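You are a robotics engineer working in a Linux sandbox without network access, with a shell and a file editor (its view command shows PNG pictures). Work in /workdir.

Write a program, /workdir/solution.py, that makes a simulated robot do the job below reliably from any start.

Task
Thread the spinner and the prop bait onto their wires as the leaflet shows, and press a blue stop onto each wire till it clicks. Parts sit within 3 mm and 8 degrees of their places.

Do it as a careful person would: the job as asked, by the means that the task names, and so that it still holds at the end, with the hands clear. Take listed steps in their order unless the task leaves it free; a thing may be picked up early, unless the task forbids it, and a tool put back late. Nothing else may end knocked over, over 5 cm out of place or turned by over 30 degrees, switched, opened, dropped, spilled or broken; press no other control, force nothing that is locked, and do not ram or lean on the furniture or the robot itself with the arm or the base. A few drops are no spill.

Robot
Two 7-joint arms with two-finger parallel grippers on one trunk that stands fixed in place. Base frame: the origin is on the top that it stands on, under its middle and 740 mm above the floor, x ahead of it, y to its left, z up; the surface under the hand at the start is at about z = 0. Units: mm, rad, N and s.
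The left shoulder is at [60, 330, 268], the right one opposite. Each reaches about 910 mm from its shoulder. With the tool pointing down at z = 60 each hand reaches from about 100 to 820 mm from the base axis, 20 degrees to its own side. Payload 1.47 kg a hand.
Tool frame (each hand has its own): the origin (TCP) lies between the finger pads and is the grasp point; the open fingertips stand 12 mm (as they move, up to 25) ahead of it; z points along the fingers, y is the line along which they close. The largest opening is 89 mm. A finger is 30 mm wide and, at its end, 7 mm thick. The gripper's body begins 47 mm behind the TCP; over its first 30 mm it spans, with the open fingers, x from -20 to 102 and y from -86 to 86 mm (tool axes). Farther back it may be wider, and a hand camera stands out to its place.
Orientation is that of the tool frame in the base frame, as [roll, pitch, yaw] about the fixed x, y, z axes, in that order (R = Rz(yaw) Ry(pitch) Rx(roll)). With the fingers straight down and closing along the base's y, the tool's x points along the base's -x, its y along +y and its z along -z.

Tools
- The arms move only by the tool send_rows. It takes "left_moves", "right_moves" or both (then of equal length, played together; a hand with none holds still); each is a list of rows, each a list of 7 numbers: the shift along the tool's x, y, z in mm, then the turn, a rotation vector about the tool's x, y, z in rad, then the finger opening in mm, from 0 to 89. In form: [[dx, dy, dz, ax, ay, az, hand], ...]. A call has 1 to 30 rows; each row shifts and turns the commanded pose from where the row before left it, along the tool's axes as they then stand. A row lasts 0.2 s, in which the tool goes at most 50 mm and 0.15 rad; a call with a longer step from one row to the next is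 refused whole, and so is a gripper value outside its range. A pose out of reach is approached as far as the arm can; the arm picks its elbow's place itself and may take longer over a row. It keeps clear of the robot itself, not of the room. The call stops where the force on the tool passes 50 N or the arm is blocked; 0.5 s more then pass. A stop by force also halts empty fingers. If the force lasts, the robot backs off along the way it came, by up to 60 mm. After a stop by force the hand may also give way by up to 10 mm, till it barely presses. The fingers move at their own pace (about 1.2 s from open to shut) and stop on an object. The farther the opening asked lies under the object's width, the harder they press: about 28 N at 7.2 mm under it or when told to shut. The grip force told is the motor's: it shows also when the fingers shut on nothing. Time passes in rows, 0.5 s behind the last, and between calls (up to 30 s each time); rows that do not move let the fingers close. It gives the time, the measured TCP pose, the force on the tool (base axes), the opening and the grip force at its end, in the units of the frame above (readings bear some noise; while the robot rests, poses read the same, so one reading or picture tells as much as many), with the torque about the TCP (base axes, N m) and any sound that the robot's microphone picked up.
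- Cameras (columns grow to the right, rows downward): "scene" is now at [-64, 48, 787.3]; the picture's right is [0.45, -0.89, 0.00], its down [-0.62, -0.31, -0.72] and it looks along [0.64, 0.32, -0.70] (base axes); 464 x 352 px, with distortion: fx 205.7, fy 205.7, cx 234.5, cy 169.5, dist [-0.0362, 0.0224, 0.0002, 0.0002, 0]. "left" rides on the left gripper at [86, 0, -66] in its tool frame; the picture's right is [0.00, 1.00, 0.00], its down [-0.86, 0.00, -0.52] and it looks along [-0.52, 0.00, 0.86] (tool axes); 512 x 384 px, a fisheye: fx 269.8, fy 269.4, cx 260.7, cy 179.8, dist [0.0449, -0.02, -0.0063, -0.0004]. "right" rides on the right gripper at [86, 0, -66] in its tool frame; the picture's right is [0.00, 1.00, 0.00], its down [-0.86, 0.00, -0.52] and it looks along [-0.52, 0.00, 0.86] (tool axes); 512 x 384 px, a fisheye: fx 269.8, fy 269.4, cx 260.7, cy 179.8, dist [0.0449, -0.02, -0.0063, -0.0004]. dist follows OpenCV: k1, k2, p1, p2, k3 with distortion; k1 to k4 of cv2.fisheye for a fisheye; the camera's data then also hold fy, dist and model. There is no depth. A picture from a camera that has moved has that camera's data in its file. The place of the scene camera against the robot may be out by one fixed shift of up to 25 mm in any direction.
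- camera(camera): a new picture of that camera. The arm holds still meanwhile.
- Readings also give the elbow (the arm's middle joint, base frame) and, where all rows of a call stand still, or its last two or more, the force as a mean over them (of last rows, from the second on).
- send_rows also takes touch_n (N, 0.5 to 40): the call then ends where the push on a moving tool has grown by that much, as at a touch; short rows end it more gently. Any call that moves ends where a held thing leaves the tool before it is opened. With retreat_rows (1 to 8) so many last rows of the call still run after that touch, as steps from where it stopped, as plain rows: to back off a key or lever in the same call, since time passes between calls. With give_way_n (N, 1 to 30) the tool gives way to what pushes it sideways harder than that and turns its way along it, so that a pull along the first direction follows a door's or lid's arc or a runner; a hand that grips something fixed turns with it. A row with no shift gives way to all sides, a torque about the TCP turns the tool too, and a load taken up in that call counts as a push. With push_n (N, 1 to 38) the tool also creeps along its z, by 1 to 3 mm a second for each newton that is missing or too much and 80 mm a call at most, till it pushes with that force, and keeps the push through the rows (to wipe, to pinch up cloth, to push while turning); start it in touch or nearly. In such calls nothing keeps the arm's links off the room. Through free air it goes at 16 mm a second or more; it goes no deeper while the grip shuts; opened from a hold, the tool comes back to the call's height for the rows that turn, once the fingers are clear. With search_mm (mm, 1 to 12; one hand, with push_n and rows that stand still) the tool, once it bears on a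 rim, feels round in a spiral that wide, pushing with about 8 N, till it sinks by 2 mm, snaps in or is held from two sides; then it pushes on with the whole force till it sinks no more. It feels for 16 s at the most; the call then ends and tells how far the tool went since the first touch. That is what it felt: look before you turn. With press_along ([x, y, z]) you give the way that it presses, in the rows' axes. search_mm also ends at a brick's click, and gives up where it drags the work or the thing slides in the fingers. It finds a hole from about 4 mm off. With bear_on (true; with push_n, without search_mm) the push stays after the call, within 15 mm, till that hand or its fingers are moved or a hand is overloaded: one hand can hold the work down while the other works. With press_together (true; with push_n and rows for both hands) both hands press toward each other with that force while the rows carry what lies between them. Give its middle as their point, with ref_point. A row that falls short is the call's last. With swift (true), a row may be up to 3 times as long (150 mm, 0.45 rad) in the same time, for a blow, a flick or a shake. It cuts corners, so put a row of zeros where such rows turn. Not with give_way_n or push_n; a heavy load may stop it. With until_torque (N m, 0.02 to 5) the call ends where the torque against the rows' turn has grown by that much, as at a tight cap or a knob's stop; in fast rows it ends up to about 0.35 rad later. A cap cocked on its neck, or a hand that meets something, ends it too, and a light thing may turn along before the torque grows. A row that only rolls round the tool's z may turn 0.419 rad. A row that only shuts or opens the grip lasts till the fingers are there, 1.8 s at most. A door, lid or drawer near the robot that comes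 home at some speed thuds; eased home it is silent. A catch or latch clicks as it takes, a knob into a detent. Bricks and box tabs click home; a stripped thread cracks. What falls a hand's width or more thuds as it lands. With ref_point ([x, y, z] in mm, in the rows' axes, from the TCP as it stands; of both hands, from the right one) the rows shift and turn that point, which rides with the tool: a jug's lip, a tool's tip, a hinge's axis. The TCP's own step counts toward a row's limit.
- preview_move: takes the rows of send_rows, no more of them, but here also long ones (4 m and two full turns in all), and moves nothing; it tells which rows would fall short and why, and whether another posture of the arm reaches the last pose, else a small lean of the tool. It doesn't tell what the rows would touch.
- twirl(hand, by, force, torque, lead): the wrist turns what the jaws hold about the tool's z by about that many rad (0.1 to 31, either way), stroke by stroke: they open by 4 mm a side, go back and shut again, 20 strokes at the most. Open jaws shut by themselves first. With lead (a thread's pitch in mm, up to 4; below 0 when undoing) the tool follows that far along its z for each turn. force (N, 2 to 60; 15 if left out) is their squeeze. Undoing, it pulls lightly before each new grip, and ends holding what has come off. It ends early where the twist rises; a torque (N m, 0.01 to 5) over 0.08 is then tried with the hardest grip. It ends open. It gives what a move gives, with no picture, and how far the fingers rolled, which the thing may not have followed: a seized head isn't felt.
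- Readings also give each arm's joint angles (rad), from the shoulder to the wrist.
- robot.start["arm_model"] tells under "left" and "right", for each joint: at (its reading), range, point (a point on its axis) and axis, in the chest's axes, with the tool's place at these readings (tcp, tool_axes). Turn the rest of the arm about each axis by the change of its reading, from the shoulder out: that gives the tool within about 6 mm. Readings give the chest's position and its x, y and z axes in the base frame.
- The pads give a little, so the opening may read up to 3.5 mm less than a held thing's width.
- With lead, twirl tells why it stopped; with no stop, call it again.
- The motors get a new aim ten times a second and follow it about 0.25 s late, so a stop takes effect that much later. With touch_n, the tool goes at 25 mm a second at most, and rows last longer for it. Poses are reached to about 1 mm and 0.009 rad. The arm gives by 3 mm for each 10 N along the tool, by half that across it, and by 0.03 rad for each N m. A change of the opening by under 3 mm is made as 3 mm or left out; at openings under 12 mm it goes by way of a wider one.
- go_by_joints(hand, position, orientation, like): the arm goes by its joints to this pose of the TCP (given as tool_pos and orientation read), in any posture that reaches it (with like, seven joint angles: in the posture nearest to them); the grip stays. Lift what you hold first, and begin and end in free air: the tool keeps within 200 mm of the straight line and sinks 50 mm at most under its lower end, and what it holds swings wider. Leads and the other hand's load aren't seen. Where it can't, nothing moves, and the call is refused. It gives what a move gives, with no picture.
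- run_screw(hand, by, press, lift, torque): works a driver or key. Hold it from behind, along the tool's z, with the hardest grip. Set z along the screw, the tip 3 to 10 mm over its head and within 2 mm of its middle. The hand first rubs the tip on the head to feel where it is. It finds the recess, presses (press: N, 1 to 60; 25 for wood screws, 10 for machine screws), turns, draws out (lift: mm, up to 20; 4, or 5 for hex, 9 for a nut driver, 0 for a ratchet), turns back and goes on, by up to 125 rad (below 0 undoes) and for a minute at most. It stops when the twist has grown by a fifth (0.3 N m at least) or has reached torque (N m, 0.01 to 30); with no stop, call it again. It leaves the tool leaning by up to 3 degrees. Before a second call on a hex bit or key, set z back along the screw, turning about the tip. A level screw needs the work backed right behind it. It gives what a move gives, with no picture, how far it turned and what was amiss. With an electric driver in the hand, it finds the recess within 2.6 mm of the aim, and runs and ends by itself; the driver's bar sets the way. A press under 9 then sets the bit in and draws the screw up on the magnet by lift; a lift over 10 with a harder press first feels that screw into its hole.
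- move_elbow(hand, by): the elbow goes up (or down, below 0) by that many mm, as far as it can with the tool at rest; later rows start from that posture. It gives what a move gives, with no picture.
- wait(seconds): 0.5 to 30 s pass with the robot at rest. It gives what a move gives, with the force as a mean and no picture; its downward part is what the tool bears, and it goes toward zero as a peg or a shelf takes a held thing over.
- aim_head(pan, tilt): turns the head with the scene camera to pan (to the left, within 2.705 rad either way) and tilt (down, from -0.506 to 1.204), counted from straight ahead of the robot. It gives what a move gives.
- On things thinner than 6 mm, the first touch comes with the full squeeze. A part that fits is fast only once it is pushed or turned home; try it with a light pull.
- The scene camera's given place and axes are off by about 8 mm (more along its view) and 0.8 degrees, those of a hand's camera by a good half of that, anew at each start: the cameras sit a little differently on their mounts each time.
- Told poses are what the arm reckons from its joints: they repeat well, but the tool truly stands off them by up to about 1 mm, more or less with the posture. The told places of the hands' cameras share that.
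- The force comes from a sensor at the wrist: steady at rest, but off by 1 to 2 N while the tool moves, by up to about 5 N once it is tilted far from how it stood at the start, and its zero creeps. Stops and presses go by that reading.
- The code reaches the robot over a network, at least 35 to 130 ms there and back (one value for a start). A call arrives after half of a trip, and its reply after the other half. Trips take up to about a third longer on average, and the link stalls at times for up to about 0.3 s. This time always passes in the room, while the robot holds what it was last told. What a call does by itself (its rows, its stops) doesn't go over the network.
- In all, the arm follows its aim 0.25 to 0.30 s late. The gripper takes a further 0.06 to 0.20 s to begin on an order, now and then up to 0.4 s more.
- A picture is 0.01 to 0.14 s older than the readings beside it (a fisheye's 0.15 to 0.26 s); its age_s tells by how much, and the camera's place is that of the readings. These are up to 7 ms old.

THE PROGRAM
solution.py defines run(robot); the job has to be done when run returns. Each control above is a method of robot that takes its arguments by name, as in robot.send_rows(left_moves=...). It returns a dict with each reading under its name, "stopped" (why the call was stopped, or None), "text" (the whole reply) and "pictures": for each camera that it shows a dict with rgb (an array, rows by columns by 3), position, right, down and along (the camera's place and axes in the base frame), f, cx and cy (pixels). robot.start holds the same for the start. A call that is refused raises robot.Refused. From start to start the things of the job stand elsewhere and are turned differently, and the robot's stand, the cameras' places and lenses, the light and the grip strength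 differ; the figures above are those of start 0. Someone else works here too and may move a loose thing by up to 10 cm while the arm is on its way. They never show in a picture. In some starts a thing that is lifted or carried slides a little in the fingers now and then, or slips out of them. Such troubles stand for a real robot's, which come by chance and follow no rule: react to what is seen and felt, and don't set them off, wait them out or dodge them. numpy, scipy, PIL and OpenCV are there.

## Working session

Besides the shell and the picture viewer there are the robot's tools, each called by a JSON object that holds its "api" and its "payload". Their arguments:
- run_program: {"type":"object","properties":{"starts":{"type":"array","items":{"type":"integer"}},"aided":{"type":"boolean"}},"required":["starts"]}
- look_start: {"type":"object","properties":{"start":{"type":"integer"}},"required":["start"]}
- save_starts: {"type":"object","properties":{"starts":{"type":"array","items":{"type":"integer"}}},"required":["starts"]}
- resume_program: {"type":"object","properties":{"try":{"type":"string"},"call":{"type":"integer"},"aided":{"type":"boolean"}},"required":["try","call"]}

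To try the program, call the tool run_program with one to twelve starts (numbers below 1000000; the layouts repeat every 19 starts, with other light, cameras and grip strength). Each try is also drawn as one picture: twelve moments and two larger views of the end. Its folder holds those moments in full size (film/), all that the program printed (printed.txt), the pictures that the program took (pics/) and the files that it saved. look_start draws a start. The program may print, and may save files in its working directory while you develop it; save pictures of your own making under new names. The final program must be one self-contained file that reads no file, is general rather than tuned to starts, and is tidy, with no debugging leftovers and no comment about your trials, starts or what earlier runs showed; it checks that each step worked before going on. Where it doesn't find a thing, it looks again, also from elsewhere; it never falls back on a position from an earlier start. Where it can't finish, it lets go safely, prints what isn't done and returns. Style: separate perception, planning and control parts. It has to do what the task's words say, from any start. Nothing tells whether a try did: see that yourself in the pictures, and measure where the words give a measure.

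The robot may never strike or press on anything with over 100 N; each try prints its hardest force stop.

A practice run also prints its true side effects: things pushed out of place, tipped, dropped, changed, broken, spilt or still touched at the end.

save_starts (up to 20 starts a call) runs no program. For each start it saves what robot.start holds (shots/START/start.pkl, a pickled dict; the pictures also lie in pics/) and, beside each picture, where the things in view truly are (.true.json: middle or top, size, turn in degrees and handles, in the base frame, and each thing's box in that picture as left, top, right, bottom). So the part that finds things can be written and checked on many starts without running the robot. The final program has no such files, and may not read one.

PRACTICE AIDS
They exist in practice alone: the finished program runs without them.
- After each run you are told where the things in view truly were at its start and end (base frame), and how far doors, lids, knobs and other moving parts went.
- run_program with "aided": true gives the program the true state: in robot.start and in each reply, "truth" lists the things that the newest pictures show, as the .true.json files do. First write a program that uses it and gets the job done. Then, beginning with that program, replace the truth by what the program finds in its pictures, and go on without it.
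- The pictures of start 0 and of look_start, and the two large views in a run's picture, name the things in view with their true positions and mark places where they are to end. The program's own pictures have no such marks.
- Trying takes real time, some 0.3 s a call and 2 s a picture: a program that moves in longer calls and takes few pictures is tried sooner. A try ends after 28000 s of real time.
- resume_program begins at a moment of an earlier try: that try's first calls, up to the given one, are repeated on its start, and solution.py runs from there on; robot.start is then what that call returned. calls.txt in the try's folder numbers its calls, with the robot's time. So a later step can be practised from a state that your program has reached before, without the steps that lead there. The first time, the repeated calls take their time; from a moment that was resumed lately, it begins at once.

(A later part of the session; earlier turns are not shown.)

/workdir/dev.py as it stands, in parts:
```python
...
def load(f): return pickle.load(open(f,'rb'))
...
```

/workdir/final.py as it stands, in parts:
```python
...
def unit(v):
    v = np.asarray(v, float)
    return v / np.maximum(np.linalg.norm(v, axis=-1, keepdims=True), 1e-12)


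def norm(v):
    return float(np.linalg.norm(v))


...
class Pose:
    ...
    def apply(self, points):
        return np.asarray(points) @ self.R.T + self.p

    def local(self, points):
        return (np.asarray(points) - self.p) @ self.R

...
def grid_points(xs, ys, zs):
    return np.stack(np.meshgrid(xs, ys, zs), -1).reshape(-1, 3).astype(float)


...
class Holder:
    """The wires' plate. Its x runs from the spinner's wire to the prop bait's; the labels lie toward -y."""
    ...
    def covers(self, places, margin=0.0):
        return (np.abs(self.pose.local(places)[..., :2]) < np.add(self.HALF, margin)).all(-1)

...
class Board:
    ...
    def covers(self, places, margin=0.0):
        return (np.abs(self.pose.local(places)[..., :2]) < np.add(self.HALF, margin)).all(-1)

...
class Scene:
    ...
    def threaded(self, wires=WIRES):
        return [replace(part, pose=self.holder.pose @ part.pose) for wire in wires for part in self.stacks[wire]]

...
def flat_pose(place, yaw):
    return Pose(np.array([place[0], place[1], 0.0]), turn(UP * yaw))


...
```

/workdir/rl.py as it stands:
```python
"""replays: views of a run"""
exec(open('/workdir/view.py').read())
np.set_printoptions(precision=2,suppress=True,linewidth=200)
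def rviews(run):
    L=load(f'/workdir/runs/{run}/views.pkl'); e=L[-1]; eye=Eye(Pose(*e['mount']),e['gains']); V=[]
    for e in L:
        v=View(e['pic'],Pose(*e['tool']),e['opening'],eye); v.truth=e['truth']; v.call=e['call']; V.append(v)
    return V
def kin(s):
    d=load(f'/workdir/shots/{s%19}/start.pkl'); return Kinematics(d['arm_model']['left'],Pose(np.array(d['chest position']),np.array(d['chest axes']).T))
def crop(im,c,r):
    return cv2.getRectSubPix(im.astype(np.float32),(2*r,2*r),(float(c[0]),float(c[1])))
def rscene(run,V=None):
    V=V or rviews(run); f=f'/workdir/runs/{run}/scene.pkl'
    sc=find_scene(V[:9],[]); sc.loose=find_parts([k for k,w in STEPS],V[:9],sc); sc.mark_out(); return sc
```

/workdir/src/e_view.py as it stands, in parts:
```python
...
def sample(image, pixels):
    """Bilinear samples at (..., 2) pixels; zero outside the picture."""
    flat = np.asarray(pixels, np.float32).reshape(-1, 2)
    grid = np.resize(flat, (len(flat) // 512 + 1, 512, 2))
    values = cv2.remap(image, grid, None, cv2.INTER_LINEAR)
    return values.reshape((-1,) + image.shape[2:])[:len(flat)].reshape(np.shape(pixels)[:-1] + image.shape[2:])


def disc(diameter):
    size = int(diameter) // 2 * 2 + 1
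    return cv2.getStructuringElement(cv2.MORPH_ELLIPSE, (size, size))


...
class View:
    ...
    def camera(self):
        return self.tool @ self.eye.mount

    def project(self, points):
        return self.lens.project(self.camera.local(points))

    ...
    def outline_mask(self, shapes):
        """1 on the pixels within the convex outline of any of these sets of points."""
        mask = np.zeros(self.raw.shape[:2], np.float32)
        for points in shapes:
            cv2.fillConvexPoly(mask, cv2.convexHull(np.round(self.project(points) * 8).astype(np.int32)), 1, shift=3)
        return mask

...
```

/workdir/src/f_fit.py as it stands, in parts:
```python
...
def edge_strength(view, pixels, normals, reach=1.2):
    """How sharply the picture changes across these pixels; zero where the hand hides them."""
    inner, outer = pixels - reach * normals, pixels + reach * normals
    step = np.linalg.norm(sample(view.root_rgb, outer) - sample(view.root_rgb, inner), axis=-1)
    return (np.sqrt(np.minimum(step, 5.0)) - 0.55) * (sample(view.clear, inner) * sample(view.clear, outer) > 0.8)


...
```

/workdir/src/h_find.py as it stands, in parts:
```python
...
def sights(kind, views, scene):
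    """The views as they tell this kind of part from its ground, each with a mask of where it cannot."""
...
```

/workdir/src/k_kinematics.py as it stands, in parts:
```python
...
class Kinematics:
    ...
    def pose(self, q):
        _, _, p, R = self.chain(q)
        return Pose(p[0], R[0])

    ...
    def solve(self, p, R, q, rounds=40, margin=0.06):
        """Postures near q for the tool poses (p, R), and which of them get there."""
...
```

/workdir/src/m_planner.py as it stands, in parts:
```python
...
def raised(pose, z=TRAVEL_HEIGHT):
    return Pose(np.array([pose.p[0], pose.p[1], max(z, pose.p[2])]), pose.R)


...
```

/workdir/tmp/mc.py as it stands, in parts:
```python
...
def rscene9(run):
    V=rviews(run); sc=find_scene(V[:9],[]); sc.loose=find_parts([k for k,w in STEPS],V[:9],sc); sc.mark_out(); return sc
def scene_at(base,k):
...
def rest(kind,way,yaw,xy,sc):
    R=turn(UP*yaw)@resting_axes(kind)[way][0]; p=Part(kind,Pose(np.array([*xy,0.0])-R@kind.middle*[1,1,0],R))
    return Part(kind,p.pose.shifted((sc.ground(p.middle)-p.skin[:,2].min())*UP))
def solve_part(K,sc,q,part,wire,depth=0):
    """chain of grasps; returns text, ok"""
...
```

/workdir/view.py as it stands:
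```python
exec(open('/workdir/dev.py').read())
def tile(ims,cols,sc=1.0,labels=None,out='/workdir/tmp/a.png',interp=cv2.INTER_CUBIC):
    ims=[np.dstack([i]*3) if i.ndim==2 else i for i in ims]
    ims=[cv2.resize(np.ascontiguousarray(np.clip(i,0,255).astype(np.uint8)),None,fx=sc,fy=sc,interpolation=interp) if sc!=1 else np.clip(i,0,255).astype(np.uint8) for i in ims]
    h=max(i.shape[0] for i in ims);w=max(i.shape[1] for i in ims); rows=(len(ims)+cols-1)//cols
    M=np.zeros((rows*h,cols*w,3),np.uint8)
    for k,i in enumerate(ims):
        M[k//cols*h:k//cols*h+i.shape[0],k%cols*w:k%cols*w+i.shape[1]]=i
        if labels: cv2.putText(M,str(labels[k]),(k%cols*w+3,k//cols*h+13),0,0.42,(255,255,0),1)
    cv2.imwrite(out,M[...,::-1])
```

View /workdir/tmp/a.png

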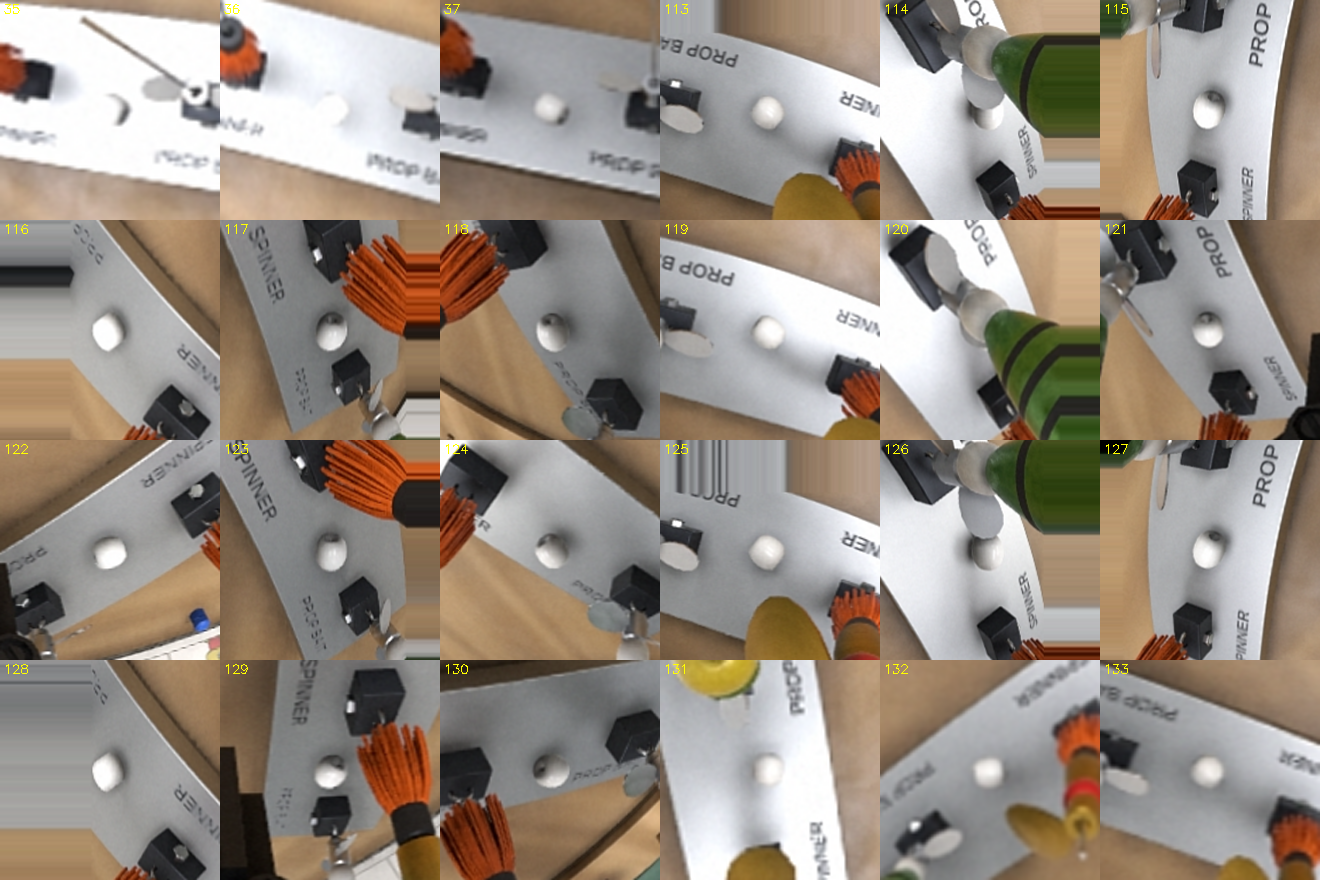

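```bash
cd /workdir; for r in runs/03[019]* runs/040*; do awk -v r=${r#runs/} '$2=="====="{h=$3" "$4" "$5" "$6} /SLIPPED/{print r, $1, h, "|", $3,$4,$5,$6,$7; n=1} n&&/look for/{print "      ", $0; n=0}' $r/dbg.txt | cut -c1-170; done
```

```text
030_start26 [332] striped body prop bait | 0.0 [514.1 272.8 86.2] stopped
       [350] look for striped body [(array([534.9, 234.3,  11.9]), array([-0.4, -0.9,  0.1]))]
030_start5 [523] spinner blade spinner 746.9 | 0.0 [752.2 480.3 53.1] None
031_start31 [153] bullet weight spinner 233.2 | 0.0 [697.4 478.2 67.7] stopped
       [169] look for bullet weight [(array([704. , 477.2,  25.5]), array([-0., -0.,  1.]))]
031_start38 [183] bullet weight spinner 274.3 | 0.0 [751.4 447.9 81.5] stopped
031_start40 [278] red bead prop bait | 0.0 [415.2 147.2 65.7] stopped
       [287] look for red bead []
039_start41 [135] white bead prop bait | 0.0 [510.9 390.1 222.4] stopped
       [185] look for white bead [(array([889.1, 690.2,  15.8]), array([ 0.9, -0.3, -0. ]))]
039_start44 [559] spinner blade spinner 825.4 | 0.0 [554.9 339.6 237.6] stopped
       [620] look for spinner blade []
039_start48 [281] bullet weight spinner 440.4 | 0.0 [547.4 360.8 64.4] stopped
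       [299] look for bullet weight [(array([554.2, 363.7,  13.5]), array([-0., -0.,  1.]))]
039_start49 [236] red bead spinner 381.2 | 0.0 [637.3 391.1 170.2] stopped
       [256] look for red bead [(array([602.5, 381.9,   7. ]), array([ 0., -0.,  1.]))]
040_start56 [564] stop prop bait 859.4 | 0.0 [598.8 286.4 221.9] stopped
       [628] look for stop [(array([619.1, 453. ,   7. ]), array([-0., -0.,  1.]))]
040_start59 [132] white bead prop bait | 0.0 [586.6 265.1 222.1] stopped
       [171] look for white bead [(array([624.2, 349.1,  10.4]), array([ 0., -0.,  1.]))]
040_start59 [388] spinner blade spinner 563.1 | 0.0 [677.2 507.4 71. ]
       [403] look for spinner blade [(array([770.4, 509.5,  17.5]), array([-0.3,  0.3,  0.9]))]
040_start60 [564] propeller prop bait 878.9 | 0.0 [479.9 443.9 223.1] stopped
       [586] look for propeller [(array([633.2, 405. ,  20. ]), array([-0., -0.,  1.]))]
```

```bash
cd /workdir; cat tmp/mc.py; cat tmp/mcmap.py; cat tmp/RESUME; tail -5 tmp/mc_a.txt
```

```text
exec(open('/workdir/rl.py').read()); np.set_printoptions(precision=1)
deg=lambda a:round(math.degrees(a))
def rscene9(run):
    V=rviews(run); sc=find_scene(V[:9],[]); sc.loose=find_parts([k for k,w in STEPS],V[:9],sc); sc.mark_out(); return sc
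def scene_at(base,k):
    sc=replace(base,loose=list(base.loose),stacks={w:[] for w in WIRES})
    for kind,wire in STEPS[:k]:
        c=[p for p in sc.loose if p.kind is kind]
        if c: sc.loose.remove(c[0])
        sc.stack(wire,sc.seated(kind,wire,sc.holder.yaw))
    c=[p for p in sc.loose if p.kind is STEPS[k][0]]
    if c: sc.loose.remove(c[0])
    return sc
def rest(kind,way,yaw,xy,sc):
    R=turn(UP*yaw)@resting_axes(kind)[way][0]; p=Part(kind,Pose(np.array([*xy,0.0])-R@kind.middle*[1,1,0],R))
    return Part(kind,p.pose.shifted((sc.ground(p.middle)-p.skin[:,2].min())*UP))
def solve_part(K,sc,q,part,wire,depth=0):
    """chain of grasps; returns text, ok"""
    SB=Setbacks(); out=[]
    for i in range(3):
        sc2=replace(sc,loose=sc.loose+[part]); P=Planner(K,sc2,q,SB,part); g=P.grasp(part,wire)
        if g:
            r=P.route(g.posture,math.inf); P=Planner(K,sc,g.posture,SB); th,c=P.threading(g,wire); r2=P.route(th.stroke.posture,70)
            out.append(f'grasp lean {deg(lean_of(g.tool))} Lt {deg(angle_between(g.held.R[:,2],-UP))}'+(' NOROUTE1' if r is None else '')+(' NOROUTE2' if r2 is None else '')); return ' | '.join(out),r is not None and r2 is not None
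        g=P.shifting(part)
        if not g: return ' | '.join(out+['NO SHIFT']),False
        r=P.route(g.posture,math.inf); P=Planner(K,sc,g.posture,SB); st=P.setting_down(g)
        if not st: return ' | '.join(out+['NO SETDOWN']),False
        r2=P.route(st.posture,70); q=st.posture
        out.append(f'shift lean {deg(lean_of(g.tool))}'+(' NOROUTE1' if r is None else '')+(' NOROUTE2' if r2 is None else ''))
        part=Part(part.kind,st.poses[1]@g.held)
        if abs(part.axis[2])<0.75 and not part.kind.winged:
            a=unit(part.axis*[1,1,0]); R=turn_onto(part.axis,a)@part.pose.R; p=Part(part.kind,Pose(part.middle-R@part.kind.middle,R)); part=Part(p.kind,p.pose.shifted((sc.ground(p.middle)-p.skin[:,2].min())*UP))
    return ' | '.join(out+['LOOP']),False
if __name__=='__main__':
    seed=int(sys.argv[1]); rng=np.random.default_rng(seed); T=time.time(); S={}
    for run in sys.argv[3:]:
        s=int(run.split('start')[1]); K=kin(s); q=np.array(load(f'shots/{s%19}/start.pkl')['left_joint angles']); q=K.solve(raised(K.pose(q)).p,K.pose(q).R,q)[0][0]; S[run]=(rscene9(run),K,q)
    while time.time()-T<float(sys.argv[2]):
        run=rng.choice(list(S)); base,K,q=S[run]; k=rng.integers(13); kind,wire=STEPS[k]; sc=scene_at(base,k)
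        ways=list(resting_axes(kind)); way=rng.choice(ways,p=None) if kind.winged else rng.choice(ways,p=[.15,.85] if len(ways)==2 else [.1,.8,.1])
        if kind.winged and way=='lying' and kind is PROPELLER and rng.random()<.5: way='standing'
        c=[p for p in base.loose if p.kind is kind]; o=c[0].middle[:2] if c and rng.random()<.35 else sc.holder.pose.p[:2]
        xy=o+rng.normal(0,55,2); yaw=rng.uniform(0,6.28); part=rest(kind,way,yaw,xy,sc)
        if cKDTree(sc.obstacles()).query(part.skin+[0,0,1.5])[0].min()<1.2: continue
        g=sc.ground(part.skin)
        if (g!=g[0]).mean()>0.2: continue
        t0=time.time(); txt,ok=solve_part(K,sc,q,part,wire); ob=sc.obstacles(); ob=ob[ob[:,2]>part.skin[:,2].min()+2]
        print('ok  ' if ok else 'FAIL',run,k,kind.name,way,np.round(xy,1).tolist(),round(yaw,2),'r',round(norm((part.middle-K.shoulder)[:2])),'H',sc.holder.pose.local(part.middle)[:2].round(),'L',sc.leaflet and sc.leaflet.pose.local(part.middle)[:2].round(),'near',round(cKDTree(ob).query(part.skin)[0].min(),1),'g',g[0],txt,round(time.time()-t0),flush=True)
__name__='x'; exec(open('/workdir/tmp/mc.py').read())
import re
L=[l for f in sys.argv[1:] for l in open(f)]; runs=sorted({l.split()[1] for l in L}); ims=[]
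for run in runs:
    f=f'runs/{run}/obst.npy'
    if not os.path.exists(f): np.save(f,rscene(run).obstacles())
    ob=np.load(f); im=np.full((400,400,3),255,np.uint8); px=lambda p:(int((750-p[1])/2),int((1050-p[0])/2))
    for p in ob[np.argsort(ob[:,2])]:
        c=int(max(0,225-p[2]*1.5)); cv2.circle(im,px(p),1,(c,c,c),-1)
    for l in L:
        if l.split()[1]==run:
            xy=eval(re.search(r'\[.*?\]',l).group(0)); cv2.circle(im,px(xy),3,(0,160,0) if l.startswith('ok') else (255,160,0) if 'LOOP' in l else (255,0,0),-1)
    cv2.putText(im,run,(5,15),0,.5,(0,0,0)); ims.append(im)
ims+=[ims[0]*0]*(-len(ims)%3)
cv2.imwrite('tmp/a.png',np.vstack([np.hstack(ims[i:i+3]) for i in range(0,len(ims),3)])[...,::-1])
def _resume(robot,n,count):
    global find_scene
    job=Job(robot); job.steps_left=list(STEPS[n:]); fs0=find_scene
    def fs(*a):
        sc=fs0(*a)
        for kind,wire in STEPS[:n]: sc.stack(wire,sc.seated(kind,wire,sc.holder.yaw))
        return sc
    find_scene=fs; first=job.first_survey
    def f():
        first(); job.steps_left=job.steps_left[:count]; job.first_seen=[p for p in job.first_seen if p.middle[2]<45]
    job.first_survey=f; job.run()
FAIL 030_start36 2 white bead lying [661.1, 182.2] 0.67 r 619 H [ -85. -161.] L [63. 16.] near 2.9 g 0.0 NO SHIFT 6
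ok   030_start5 1 skirt lying [552.9, 460.7] 2.86 r 510 H [-119.  124.] L [ -56. -271.] near 30.2 g 0.0 shift lean -24 | grasp lean 46 Lt 46 4
ok   030_start36 12 stop lying [732.9, 371.0] 0.42 r 674 H [ 97. -74.] L [-122.  -66.] near 23.8 g 0.0 shift lean 0 | grasp lean 10 Lt 100 8
ok   030_start36 9 white bead lying [644.0, 264.7] 2.21 r 588 H [-40. -90.] L [ 16. -54.] near 20.1 g 0.0 grasp lean -20 Lt 70 2
ok   030_start36 6 red bead lying [623.8, 335.6] 1.95 r 564 H [ -6. -24.] L [ -20. -118.] near 27.1 g 14.0 shift lean 36 | grasp lean 0 Lt 90 24
```

```bash
cd /workdir; cat > tmp/t93.py <<'E'
__name__='x'; exec(open('/workdir/tmp/mc.py').read())
run='040_start59'; base=rscene9(run); K=kin(59); q=np.array(load(f'shots/{59%19}/start.pkl')['left_joint angles']); q=K.solve(raised(K.pose(q)).p,K.pose(q).R,q)[0][0]
print(base.holder.pose.local([602,319,21.]))
for k in (2,9):
  for way,yaw in (('lying',0.7+math.pi/2),('standing',0),('lying',0),('lying',1.5)):
    sc=scene_at(base,k); part=rest(WHITE_BEAD,way,yaw,(602,319),sc); t=time.time()
    print(k,way,part.axis,solve_part(K,sc,q,part,STEPS[k][1]),round(time.time()-t))
E
python tmp/t93.py; grep -c . tmp/mc_a.txt tmp/mc_b.txt; grep -h FAIL tmp/mc_a.txt tmp/mc_b.txt | cut -c1-200
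```

```text
[-0.1 -9.5 21. ]
2 lying [0.8 0.6 0. ] ('shift lean 60 | grasp lean -32 Lt 58', True) 6
2 standing [0. 0. 1.] ('grasp lean 46 Lt 46', True) 4
2 lying [ 0. -1.  0.] ('shift lean 60 | grasp lean -32 Lt 58', True) 6
2 lying [ 1.  -0.1  0. ] ('shift lean 60 | grasp lean 4 Lt 34', True) 5
9 lying [0.8 0.6 0. ] ('shift lean 60 | grasp lean -20 Lt 70', True) 6
9 standing [0. 0. 1.] ('shift lean 48 | grasp lean 46 Lt 46', True) 10
9 lying [ 0. -1.  0.] ('shift lean 60 | grasp lean -32 Lt 58', True) 6
9 lying [ 1.  -0.1  0. ] ('shift lean 60 | grasp lean 4 Lt 34', True) 6
tmp/mc_a.txt:70
tmp/mc_b.txt:64
FAIL 030_start5 10 propeller lying [671.2, 330.5] 1.54 r 611 H [50. 75.] L [-47. -96.] near 12.9 g 0.0 shift lean 0 | shift lean 0 | shift lean 0 | LOOP 5
FAIL 030_start36 0 propeller lying [430.7, 213.3] 4.24 r 389 H [-230.   20.] L [ 203. -169.] near 16.1 g 12.0 shift lean 0 | shift lean 0 | shift lean 0 | LOOP 5
FAIL 030_start36 11 stop lying [711.2, 376.3] 2.35 r 653 H [ 85. -55.] L [-110.  -85.] near 11.3 g 0.0 NO SHIFT 18
FAIL 030_start36 12 stop lying [630.9, 300.7] 0.43 r 572 H [-25. -55.] L [ -0. -89.] near 7.7 g 0.0 NO SHIFT 12
FAIL 030_start5 10 propeller standing [596.4, 298.6] 2.55 r 537 H [3. 9.] L [  29. -126.] near 7.0 g 14.0 NO SHIFT 14
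FAIL 030_start5 9 white bead lying [575.9, 318.4] 6.1 r 516 H [-25.  15.] L [  29. -155.] near 5.6 g 14.0 NO SHIFT 10
FAIL 030_start36 0 propeller lying [583.0, 411.3] 4.97 r 529 H [17. 59.] L [ -45. -201.] near 3.3 g 0.0 NO SETDOWN 8
FAIL 030_start36 10 propeller standing [599.6, 351.9] 0.39 r 540 H [-12.   4.] L [ -14. -147.] near 0.6 g 14.0 NO SHIFT 13
FAIL 030_start35 7 spinner blade standing [613.7, 399.0] 1.83 r 558 H [ -7. -10.] L [ -54. -186.] near 7.8 g 14.0 NO SHIFT 10
FAIL 030_start35 10 propeller lying [492.4, 385.1] 2.21 r 436 H [50. 98.] L [  41. -262.] near 51.7 g 0.0 shift lean 0 | shift lean 0 | shift lean 12 | LOOP 4
FAIL 030_start5 11 stop lying [657.0, 104.4] 4.97 r 638 H [ 156. -125.] L [124.  54.] near 37.2 g 0.0 NO SHIFT 5
FAIL 030_start36 2 white bead lying [661.1, 182.2] 0.67 r 619 H [ -85. -161.] L [63. 16.] near 2.9 g 0.0 NO SHIFT 6
FAIL 030_start26 10 propeller lying [634.5, 303.4] 0.72 r 575 H [ -7. -23.] L [  -2. -106.] near 13.8 g 14.0 shift lean 60 | shift lean 0 | shift lean 0 | LOOP 5
FAIL 030_start26 1 skirt inverted [957.1, 473.6] 0.27 r 908 H [-367.   33.] L [-350.    3.] near 53.1 g 0.0 NO SHIFT 22
FAIL 030_start29 12 stop inverted [636.8, 286.4] 2.76 r 578 H [27. 32.] L [  8. -92.] near 18.5 g 14.0 NO SHIFT 6
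FAIL 030_start23 10 propeller lying [558.8, 400.5] 6.18 r 504 H [ 22. -90.] L [  34. -226.] near 26.3 g 0.0 shift lean 0 | shift lean 0 | shift lean 0 | LOOP 5
FAIL 030_start26 6 red bead lying [759.8, 185.4] 2.54 r 714 H [-37. 147.] L [-7. 66.] near 48.1 g 0.0 NO SHIFT 5
FAIL 030_start26 11 stop lying [663.6, 200.7] 3.37 r 617 H [31. 77.] L [ 50. -13.] near 5.8 g 0.0 NO SHIFT 7
FAIL 030_start23 9 white bead lying [774.5, 215.8] 0.06 r 723 H [ 58. 192.] L [13. 57.] near 38.5 g 0.0 NO SHIFT 5
FAIL 030_start26 12 stop lying [662.1, 294.2] 5.09 r 603 H [-23.   1.] L [-15. -80.] near 5.5 g 14.0 NO SHIFT 9
FAIL 030_start29 5 red bead lying [668.8, 339.6] 2.62 r 609 H [-34.  19.] L [ -52. -106.] near 2.5 g 14.0 NO SHIFT 7
FAIL 030_start23 5 red bead lying [671.3, 358.6] 0.82 r 612 H [-5. 27.] L [ -15. -117.] near 28.8 g 14.0 NO SHIFT 14
FAIL 030_start23 9 white bead lying [658.9, 342.9] 5.32 r 599 H [15. 25.] L [   5. -115.] near 18.8 g 14.0 NO SHIFT 8
FAIL 030_start26 10 propeller lying [439.1, 169.6] 4.91 r 412 H [230. -32.] L [ 230. -150.] near 7.5 g 12.0 shift lean 0 | shift lean 0 | shift lean 0 | LOOP 21
```

```bash
cd /workdir; cat > tmp/t94.py <<'E'
exec(open('/workdir/rl.py').read())
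import glob
for run in sorted(glob.glob('runs/0[234]*')):
    run=run[5:]
    if not os.path.exists(f'runs/{run}/views.pkl'): continue
    L=load(f'runs/{run}/views.pkl'); G={}
    for i,e in enumerate(L):
        T=e['truth'] or []; H=[t for t in T if t['name']=='wire holder']
        if not H: continue
        h=Holder(flat_pose(H[0]['centre'],math.radians(H[0]['yaw'])))
        for t in T:
            c=np.array(t['centre'],float)
            if t['name'] in('white bead','lure propeller') and c[2]<30 and h.covers(c,14) and norm(e['tool'][0]-c)>30: G.setdefault((t['name'],tuple(c),tuple(h.pose.local(c).round())),[]).append(i)
    for k,g in G.items(): print(run,k[0],np.array(k[1]),np.array(k[2]),len(g),g[0],g[-1])
E
python tmp/t94.py
```

```text
022_start10 lure propeller [530. 292.   6.] [ 96. -50.   6.] 10 15 24
040_start59 white bead [602. 318.  21.] [ 1. -9. 21.] 12 31 42
040_start59 white bead [602. 319.  21.] [ 0. -9. 21.] 100 43 142
```

```bash
cd /workdir; cat > tmp/t95.py <<'E'
__name__='x'; exec(open('/workdir/tmp/mc.py').read()); np.set_printoptions(precision=2)
def roundness(places, sight, radius=7.6, reach=1.5):
    angles = np.arange(24)[:, None] * math.pi / 12
    total, count = 0.0, 8.0
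    for view, hidden in sight:
        rays = unit(places - view.camera.p)[:, None]
        across = unit(np.cross(rays, view.camera.R[:, 1]))
        circles = places[:, None] + radius * (np.cos(angles) * across + np.sin(angles) * np.cross(rays, across))
        pixels = view.project(circles)
        normals = unit(pixels - view.project(places)[:, None])
        on, beside = (np.minimum(edge_strength(view, pixels + aside * normals, normals, reach), 0.7) for aside in (0, 4))
        shown = (on != 0) & (beside != 0) & (sample(hidden, pixels) < 0.1)
        total, count = total + ((on - beside) * shown).sum(1), count + shown.sum(1)
    return total / count
run='040_start59'; V=rviews(run); base=rscene9(run); c=np.array([602,319,21.])
ims=[];L=[]
for k,idx in ((2,[35,36,37]),(9,range(113,119)),(9,[117,118]),(9,range(119,125)),(9,[123,124]),(9,range(125,131)),(9,[131,132,133]),(9,range(134,143)),(0,range(9))):
    sc=scene_at(base,k); vs=[V[i] for i in idx]
    sight=sights(WHITE_BEAD,vs,sc)
    xs,ys=np.arange(-88,88,1.0),np.arange(-38,38,1.0)
    P=sc.holder.pose.apply(grid_points(xs,ys,[21.3])); t=time.time()
    sight2=[(v,np.maximum(v.outline_mask(sc.holder.fittings),cv2.dilate(v.outline_mask([p.pose.apply(p.kind.outline) for p in sc.threaded()]),disc(5)))) for v in vs]
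    r=roundness(P,sight2); far=np.linalg.norm(P-c,axis=1)>10
    print(list(idx),P[r.argmax()],round(r.max(),2),'far',round(r[far].max(),2),sc.holder.pose.local(P[far][r[far].argmax()]),np.array([roundness(c[None],[s])[0] for s in sight2]),round(time.time()-t,1))
    ims.append(r.reshape(len(ys),len(xs))*400+50); L.append(str(list(idx)[0]))
tile(ims,3,2.3,L)
E
python tmp/t95.py
```

```text
[35, 36, 37] [622.05 365.88  21.3 ] 0.52 far 0.52 [-51.   -6.   21.3] [0.2  0.24 0.4 ] 0.3
[113, 114, 115, 116, 117, 118] [557.81 269.66  21.3 ] 0.28 far 0.28 [ 61.  -35.   21.3] [0.22 0.07 0.14 0.13 0.21 0.18] 0.7
[117, 118] [557.19 270.93  21.3 ] 0.34 far 0.34 [ 60.  -36.   21.3] [0.21 0.18] 0.2
[119, 120, 121, 122, 123, 124] [620.03 357.05  21.3 ] 0.33 far 0.33 [-42.   -5.   21.3] [0.36 0.   0.24 0.26 0.12 0.21] 0.6
[123, 124] [555.22 265.27  21.3 ] 0.35 far 0.35 [ 66.  -36.   21.3] [0.12 0.21] 0.2
[125, 126, 127, 128, 129, 130] [603.38 318.38  21.3 ] 0.25 far 0.25 [87.  24.  21.3] [0.13 0.02 0.08 0.09 0.34 0.17] 0.6
[131, 132, 133] [601.49 319.04  21.3 ] 0.5 far 0.41 [-50.   16.   21.3] [0.32 0.55 0.43] 0.3
[134, 135, 136, 137, 138, 139, 140, 141, 142] [621.39 363.99  21.3 ] 0.49 far 0.49 [-49.   -6.   21.3] [ 0.21  0.    0.32  0.05  0.03 -0.    0.36  0.38  0.43] 0.9
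[0, 1, 2, 3, 4, 5, 6, 7, 8] [621.39 363.99  21.3 ] 0.55 far 0.55 [-49.   -6.   21.3] [-0.02 -0.01  0.    0.    0.    0.01  0.18 -0.03  0.  ] 0.9
```

View /workdir/tmp/a.png

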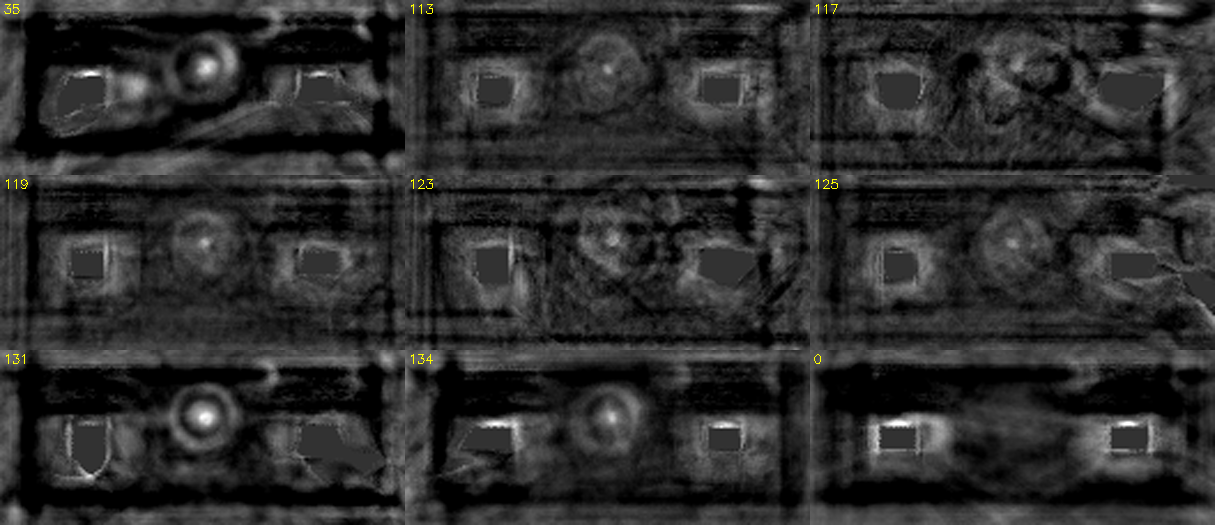

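```bash
cd /workdir; python - <<'E'
s=open('tmp/t95.py').read()
a=s.index('def roundness'); b=s.index("run='040")
s=s[:a]+'''def roundness(places, sight, radius=7.7, reach=1.3):
    angles = np.arange(24)[:, None] * math.pi / 12
    total, count = 0.0, 12.0
    for view, hidden in sight:
        rays = unit(places - view.camera.p)[:, None]
        across = unit(np.cross(rays, view.camera.R[:, 1]))
        out = np.cos(angles) * across + np.sin(angles) * np.cross(rays, across)
        circles = places[:, None] + radius * out
        radial, along = (np.abs(sample(view.light, view.project(circles + reach * way)) - sample(view.light, view.project(circles - reach * way))) for way in (out, np.cross(rays, out)))
        shown = sample(view.clear * (1 - hidden), view.project(circles + reach * out)) > 0.9
        total, count = total + ((radial - along) / (radial + along + 0.04) * shown).sum(1), count + shown.sum(1)
    return total / count
'''+s[b:]
s=s.replace("; t=time.time()","; t=time.time(); Q=sc.holder.pose.local(P); ok=np.hypot(np.maximum(0,np.abs(np.abs(Q[:,0])-50)-10),np.maximum(0,np.abs(Q[:,1])-8))>6").replace("r=roundness(P,sight2);","r=roundness(P,sight2)*ok;")
open('tmp/t95.py','w').write(s)
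E
python tmp/t95.py
```

```text
[35, 36, 37] [622.08 344.69  21.3 ] 0.31 far 0.31 [-31.    1.   21.3] [-0.05  0.1   0.19] 0.4
[113, 114, 115, 116, 117, 118] [603.38 318.38  21.3 ] 0.31 far 0.2 [66.   6.  21.3] [ 0.29 -0.01  0.2   0.27  0.29  0.13] 1.0
[117, 118] [602.76 319.65  21.3 ] 0.24 far 0.22 [66.  -1.  21.3] [0.29 0.13] 0.4
[119, 120, 121, 122, 123, 124] [601.49 319.04  21.3 ] 0.33 far 0.21 [-42.  -33.   21.3] [0.23 0.03 0.21 0.34 0.3  0.2 ] 0.9
[123, 124] [602.43 318.71  21.3 ] 0.28 far 0.26 [-42.  -33.   21.3] [0.3 0.2] 0.3
[125, 126, 127, 128, 129, 130] [602.43 318.71  21.3 ] 0.3 far 0.24 [76.   9.  21.3] [ 0.32 -0.    0.2   0.29  0.3   0.19] 1.0
[131, 132, 133] [602.1  317.76  21.3 ] 0.38 far 0.26 [ 43.  -32.   21.3] [0.07 0.32 0.39] 0.5
[134, 135, 136, 137, 138, 139, 140, 141, 142] [601.78 316.82  21.3 ] 0.36 far 0.25 [-60.  -31.   21.3] [0.11 0.05 0.24 0.25 0.31 0.05 0.05 0.21 0.23] 1.6
[0, 1, 2, 3, 4, 5, 6, 7, 8] [620.85 347.24  21.3 ] 0.23 far 0.23 [-33.   -1.   21.3] [ 0.02  0.    0.    0.    0.    0.   -0.07  0.01  0.  ] 1.5
```

View /workdir/tmp/a.png

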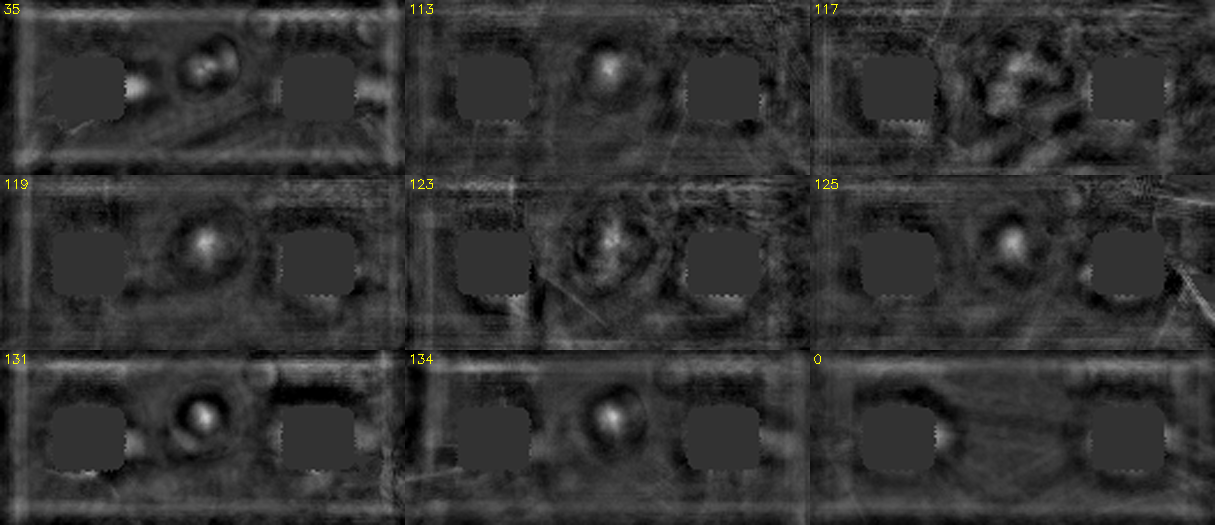

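```bash
cd /workdir; python - <<'E'
s=open('tmp/t95.py').read()
a=s.index('def roundness'); b=s.index("run='040")
s=s[:a]+'''PC,RAD,REACH,NF=[float(x) for x in sys.argv[1:5]]
def roundness(places, sight, radius=RAD, reach=REACH):
    angles = np.arange(24)[:, None] * math.pi / 12
    total, count = 0.0, 0.5
    for view, hidden in sight:
        rays = unit(places - view.camera.p)[:, None]
        across = unit(np.cross(rays, view.camera.R[:, 1]))
        out = np.cos(angles) * across + np.sin(angles) * np.cross(rays, across)
        circles = places[:, None] + radius * out
        radial, along = (np.abs(sample(view.light, view.project(circles + reach * way)) - sample(view.light, view.project(circles - reach * way))) for way in (out, np.cross(rays, out)))
        shown = sample(view.clear * (1 - hidden), view.project(circles + reach * out)) > 0.9
        m=ndimage.uniform_filter1d((radial - along) / (radial + along + NF) * shown,3,axis=1,mode='wrap')
        total, count = total + np.percentile(m,PC,axis=1), count + shown.mean(1)
    return total / count
'''+s[b:]
open('tmp/t95.py','w').write(s)
E
for a in "50 7.7 1.3 0.04" "40 7.7 1.3 0.02" "50 7.8 1.8 0.03" "35 7.8 1.8 0.02"; do echo $a; python tmp/t95.py $a | cut -c1-170; done
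```

```text
50 7.7 1.3 0.04
[35, 36, 37] [622.08 344.69  21.3 ] 0.36 far 0.36 [-31.    1.   21.3] [-0.01  0.09  0.26] 0.5
[113, 114, 115, 116, 117, 118] [602.76 319.65  21.3 ] 0.37 far 0.22 [66.   6.  21.3] [0.32 0.   0.18 0.29 0.31 0.27] 1.2
[117, 118] [602.43 318.71  21.3 ] 0.36 far 0.24 [-41.   19.   21.3] [0.31 0.27] 0.4
[119, 120, 121, 122, 123, 124] [602.76 319.65  21.3 ] 0.36 far 0.12 [83.  10.  21.3] [0.24 0.   0.19 0.37 0.38 0.23] 1.1
[123, 124] [602.43 318.71  21.3 ] 0.35 far 0.26 [-39.   14.   21.3] [0.38 0.23] 0.3
[125, 126, 127, 128, 129, 130] [602.76 319.65  21.3 ] 0.35 far 0.13 [-55.  -33.   21.3] [0.36 0.   0.25 0.29 0.37 0.29] 1.1
[131, 132, 133] [602.1  317.76  21.3 ] 0.42 far 0.21 [-33.    3.   21.3] [0.1  0.32 0.38] 0.6
[134, 135, 136, 137, 138, 139, 140, 141, 142] [601.78 316.82  21.3 ] 0.37 far 0.19 [-60.  -31.   21.3] [0.11 0.   0.25 0.2  0.32 0.05 0.   0.25 0.2 ] 1.7
[0, 1, 2, 3, 4, 5, 6, 7, 8] [620.19 345.35  21.3 ] 0.13 far 0.13 [-31.   -1.   21.3] [ 0.01 -0.01  0.    0.    0.    0.01 -0.02  0.    0.  ] 1.7
40 7.7 1.3 0.02
[35, 36, 37] [621.42 342.8   21.3 ] 0.22 far 0.22 [-29.    1.   21.3] [-0.09  0.05  0.17] 0.4
[113, 114, 115, 116, 117, 118] [603.38 318.38  21.3 ] 0.31 far 0.13 [67.   6.  21.3] [0.29 0.   0.05 0.25 0.3  0.13] 1.3
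[117, 118] [603.38 318.38  21.3 ] 0.28 far 0.22 [-0.   5.  21.3] [0.3  0.13] 0.4
[119, 120, 121, 122, 123, 124] [602.76 319.65  21.3 ] 0.28 far 0.1 [84.   7.  21.3] [0.21 0.   0.14 0.31 0.33 0.2 ] 1.2
[123, 124] [602.76 319.65  21.3 ] 0.31 far 0.19 [-18.   35.   21.3] [0.33 0.2 ] 0.4
[125, 126, 127, 128, 129, 130] [601.82 319.98  21.3 ] 0.3 far 0.09 [-49.  -33.   21.3] [ 0.37 -0.01  0.19  0.25  0.28  0.14] 1.0
[131, 132, 133] [602.1  317.76  21.3 ] 0.41 far 0.19 [ 29.  -30.   21.3] [0.06 0.34 0.42] 0.5
[134, 135, 136, 137, 138, 139, 140, 141, 142] [601.78 316.82  21.3 ] 0.33 far 0.14 [-60.  -30.   21.3] [0.11 0.   0.21 0.14 0.29 0.01 0.   0.21 0.19] 1.5
[0, 1, 2, 3, 4, 5, 6, 7, 8] [570.47 293.84  21.3 ] 0.1 far 0.1 [ 34.  -31.   21.3] [ 0.02 -0.01  0.    0.    0.   -0.01 -0.05 -0.    0.  ] 1.7
50 7.8 1.8 0.03
[35, 36, 37] [622.08 344.69  21.3 ] 0.41 far 0.41 [-31.    1.   21.3] [-0.01  0.05  0.25] 0.4
[113, 114, 115, 116, 117, 118] [603.38 318.38  21.3 ] 0.37 far 0.26 [66.   6.  21.3] [0.31 0.   0.24 0.26 0.36 0.19] 0.9
[117, 118] [603.38 318.38  21.3 ] 0.36 far 0.31 [-40.   19.   21.3] [0.36 0.19] 0.3
[119, 120, 121, 122, 123, 124] [600.22 318.42  21.3 ] 0.36 far 0.16 [-61.  -33.   21.3] [0.3  0.   0.07 0.36 0.37 0.21] 0.9
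[123, 124] [598.94 317.81  21.3 ] 0.35 far 0.31 [-42.  -33.   21.3] [0.37 0.21] 0.3
[125, 126, 127, 128, 129, 130] [602.43 318.71  21.3 ] 0.37 far 0.16 [-47.  -33.   21.3] [ 0.4  -0.    0.28  0.23  0.24  0.3 ] 0.8
[131, 132, 133] [601.16 318.09  21.3 ] 0.41 far 0.24 [ 29.  -30.   21.3] [0.07 0.39 0.41] 0.4
[134, 135, 136, 137, 138, 139, 140, 141, 142] [601.45 315.87  21.3 ] 0.39 far 0.27 [-60.  -30.   21.3] [0.06 0.   0.28 0.18 0.25 0.05 0.   0.31 0.21] 1.5
[0, 1, 2, 3, 4, 5, 6, 7, 8] [602.02 381.33  21.3 ] 0.19 far 0.19 [-59.  -30.   21.3] [ 0.01  0.03  0.    0.    0.   -0.01 -0.03  0.01  0.  ] 1.4
35 7.8 1.8 0.02
[35, 36, 37] [571.46 296.67  21.3 ] 0.2 far 0.2 [ 31.  -31.   21.3] [-0.13 -0.    0.04] 0.4
[113, 114, 115, 116, 117, 118] [603.38 318.38  21.3 ] 0.24 far 0.08 [ 60.  -33.   21.3] [0.26 0.   0.08 0.16 0.25 0.08] 1.1
[117, 118] [616.6  313.77  21.3 ] 0.22 far 0.22 [ 0.   6.  21.3] [0.25 0.08] 0.4
[119, 120, 121, 122, 123, 124] [604.04 320.27  21.3 ] 0.24 far 0.09 [ 54.  -31.   21.3] [ 0.09  0.   -0.03  0.3   0.27  0.09] 0.9
[123, 124] [648.35 322.83  21.3 ] 0.24 far 0.24 [-19.   33.   21.3] [0.27 0.09] 0.3
[125, 126, 127, 128, 129, 130] [603.09 320.6   21.3 ] 0.25 far 0.09 [ 46.  -33.   21.3] [ 0.32 -0.12  0.09  0.17  0.13  0.11] 0.9
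[131, 132, 133] [602.1  317.76  21.3 ] 0.37 far 0.15 [-35.  -30.   21.3] [0.   0.37 0.42] 0.4
[134, 135, 136, 137, 138, 139, 140, 141, 142] [600.83 317.15  21.3 ] 0.27 far 0.15 [-59.  -29.   21.3] [ 0.    0.    0.23  0.03  0.24 -0.03  0.    0.15  0.07] 1.4
[0, 1, 2, 3, 4, 5, 6, 7, 8] [600.42 379.77  21.3 ] 0.11 far 0.11 [-57.  -31.   21.3] [-0.    0.    0.    0.    0.   -0.04 -0.07  0.    0.  ] 1.2
```

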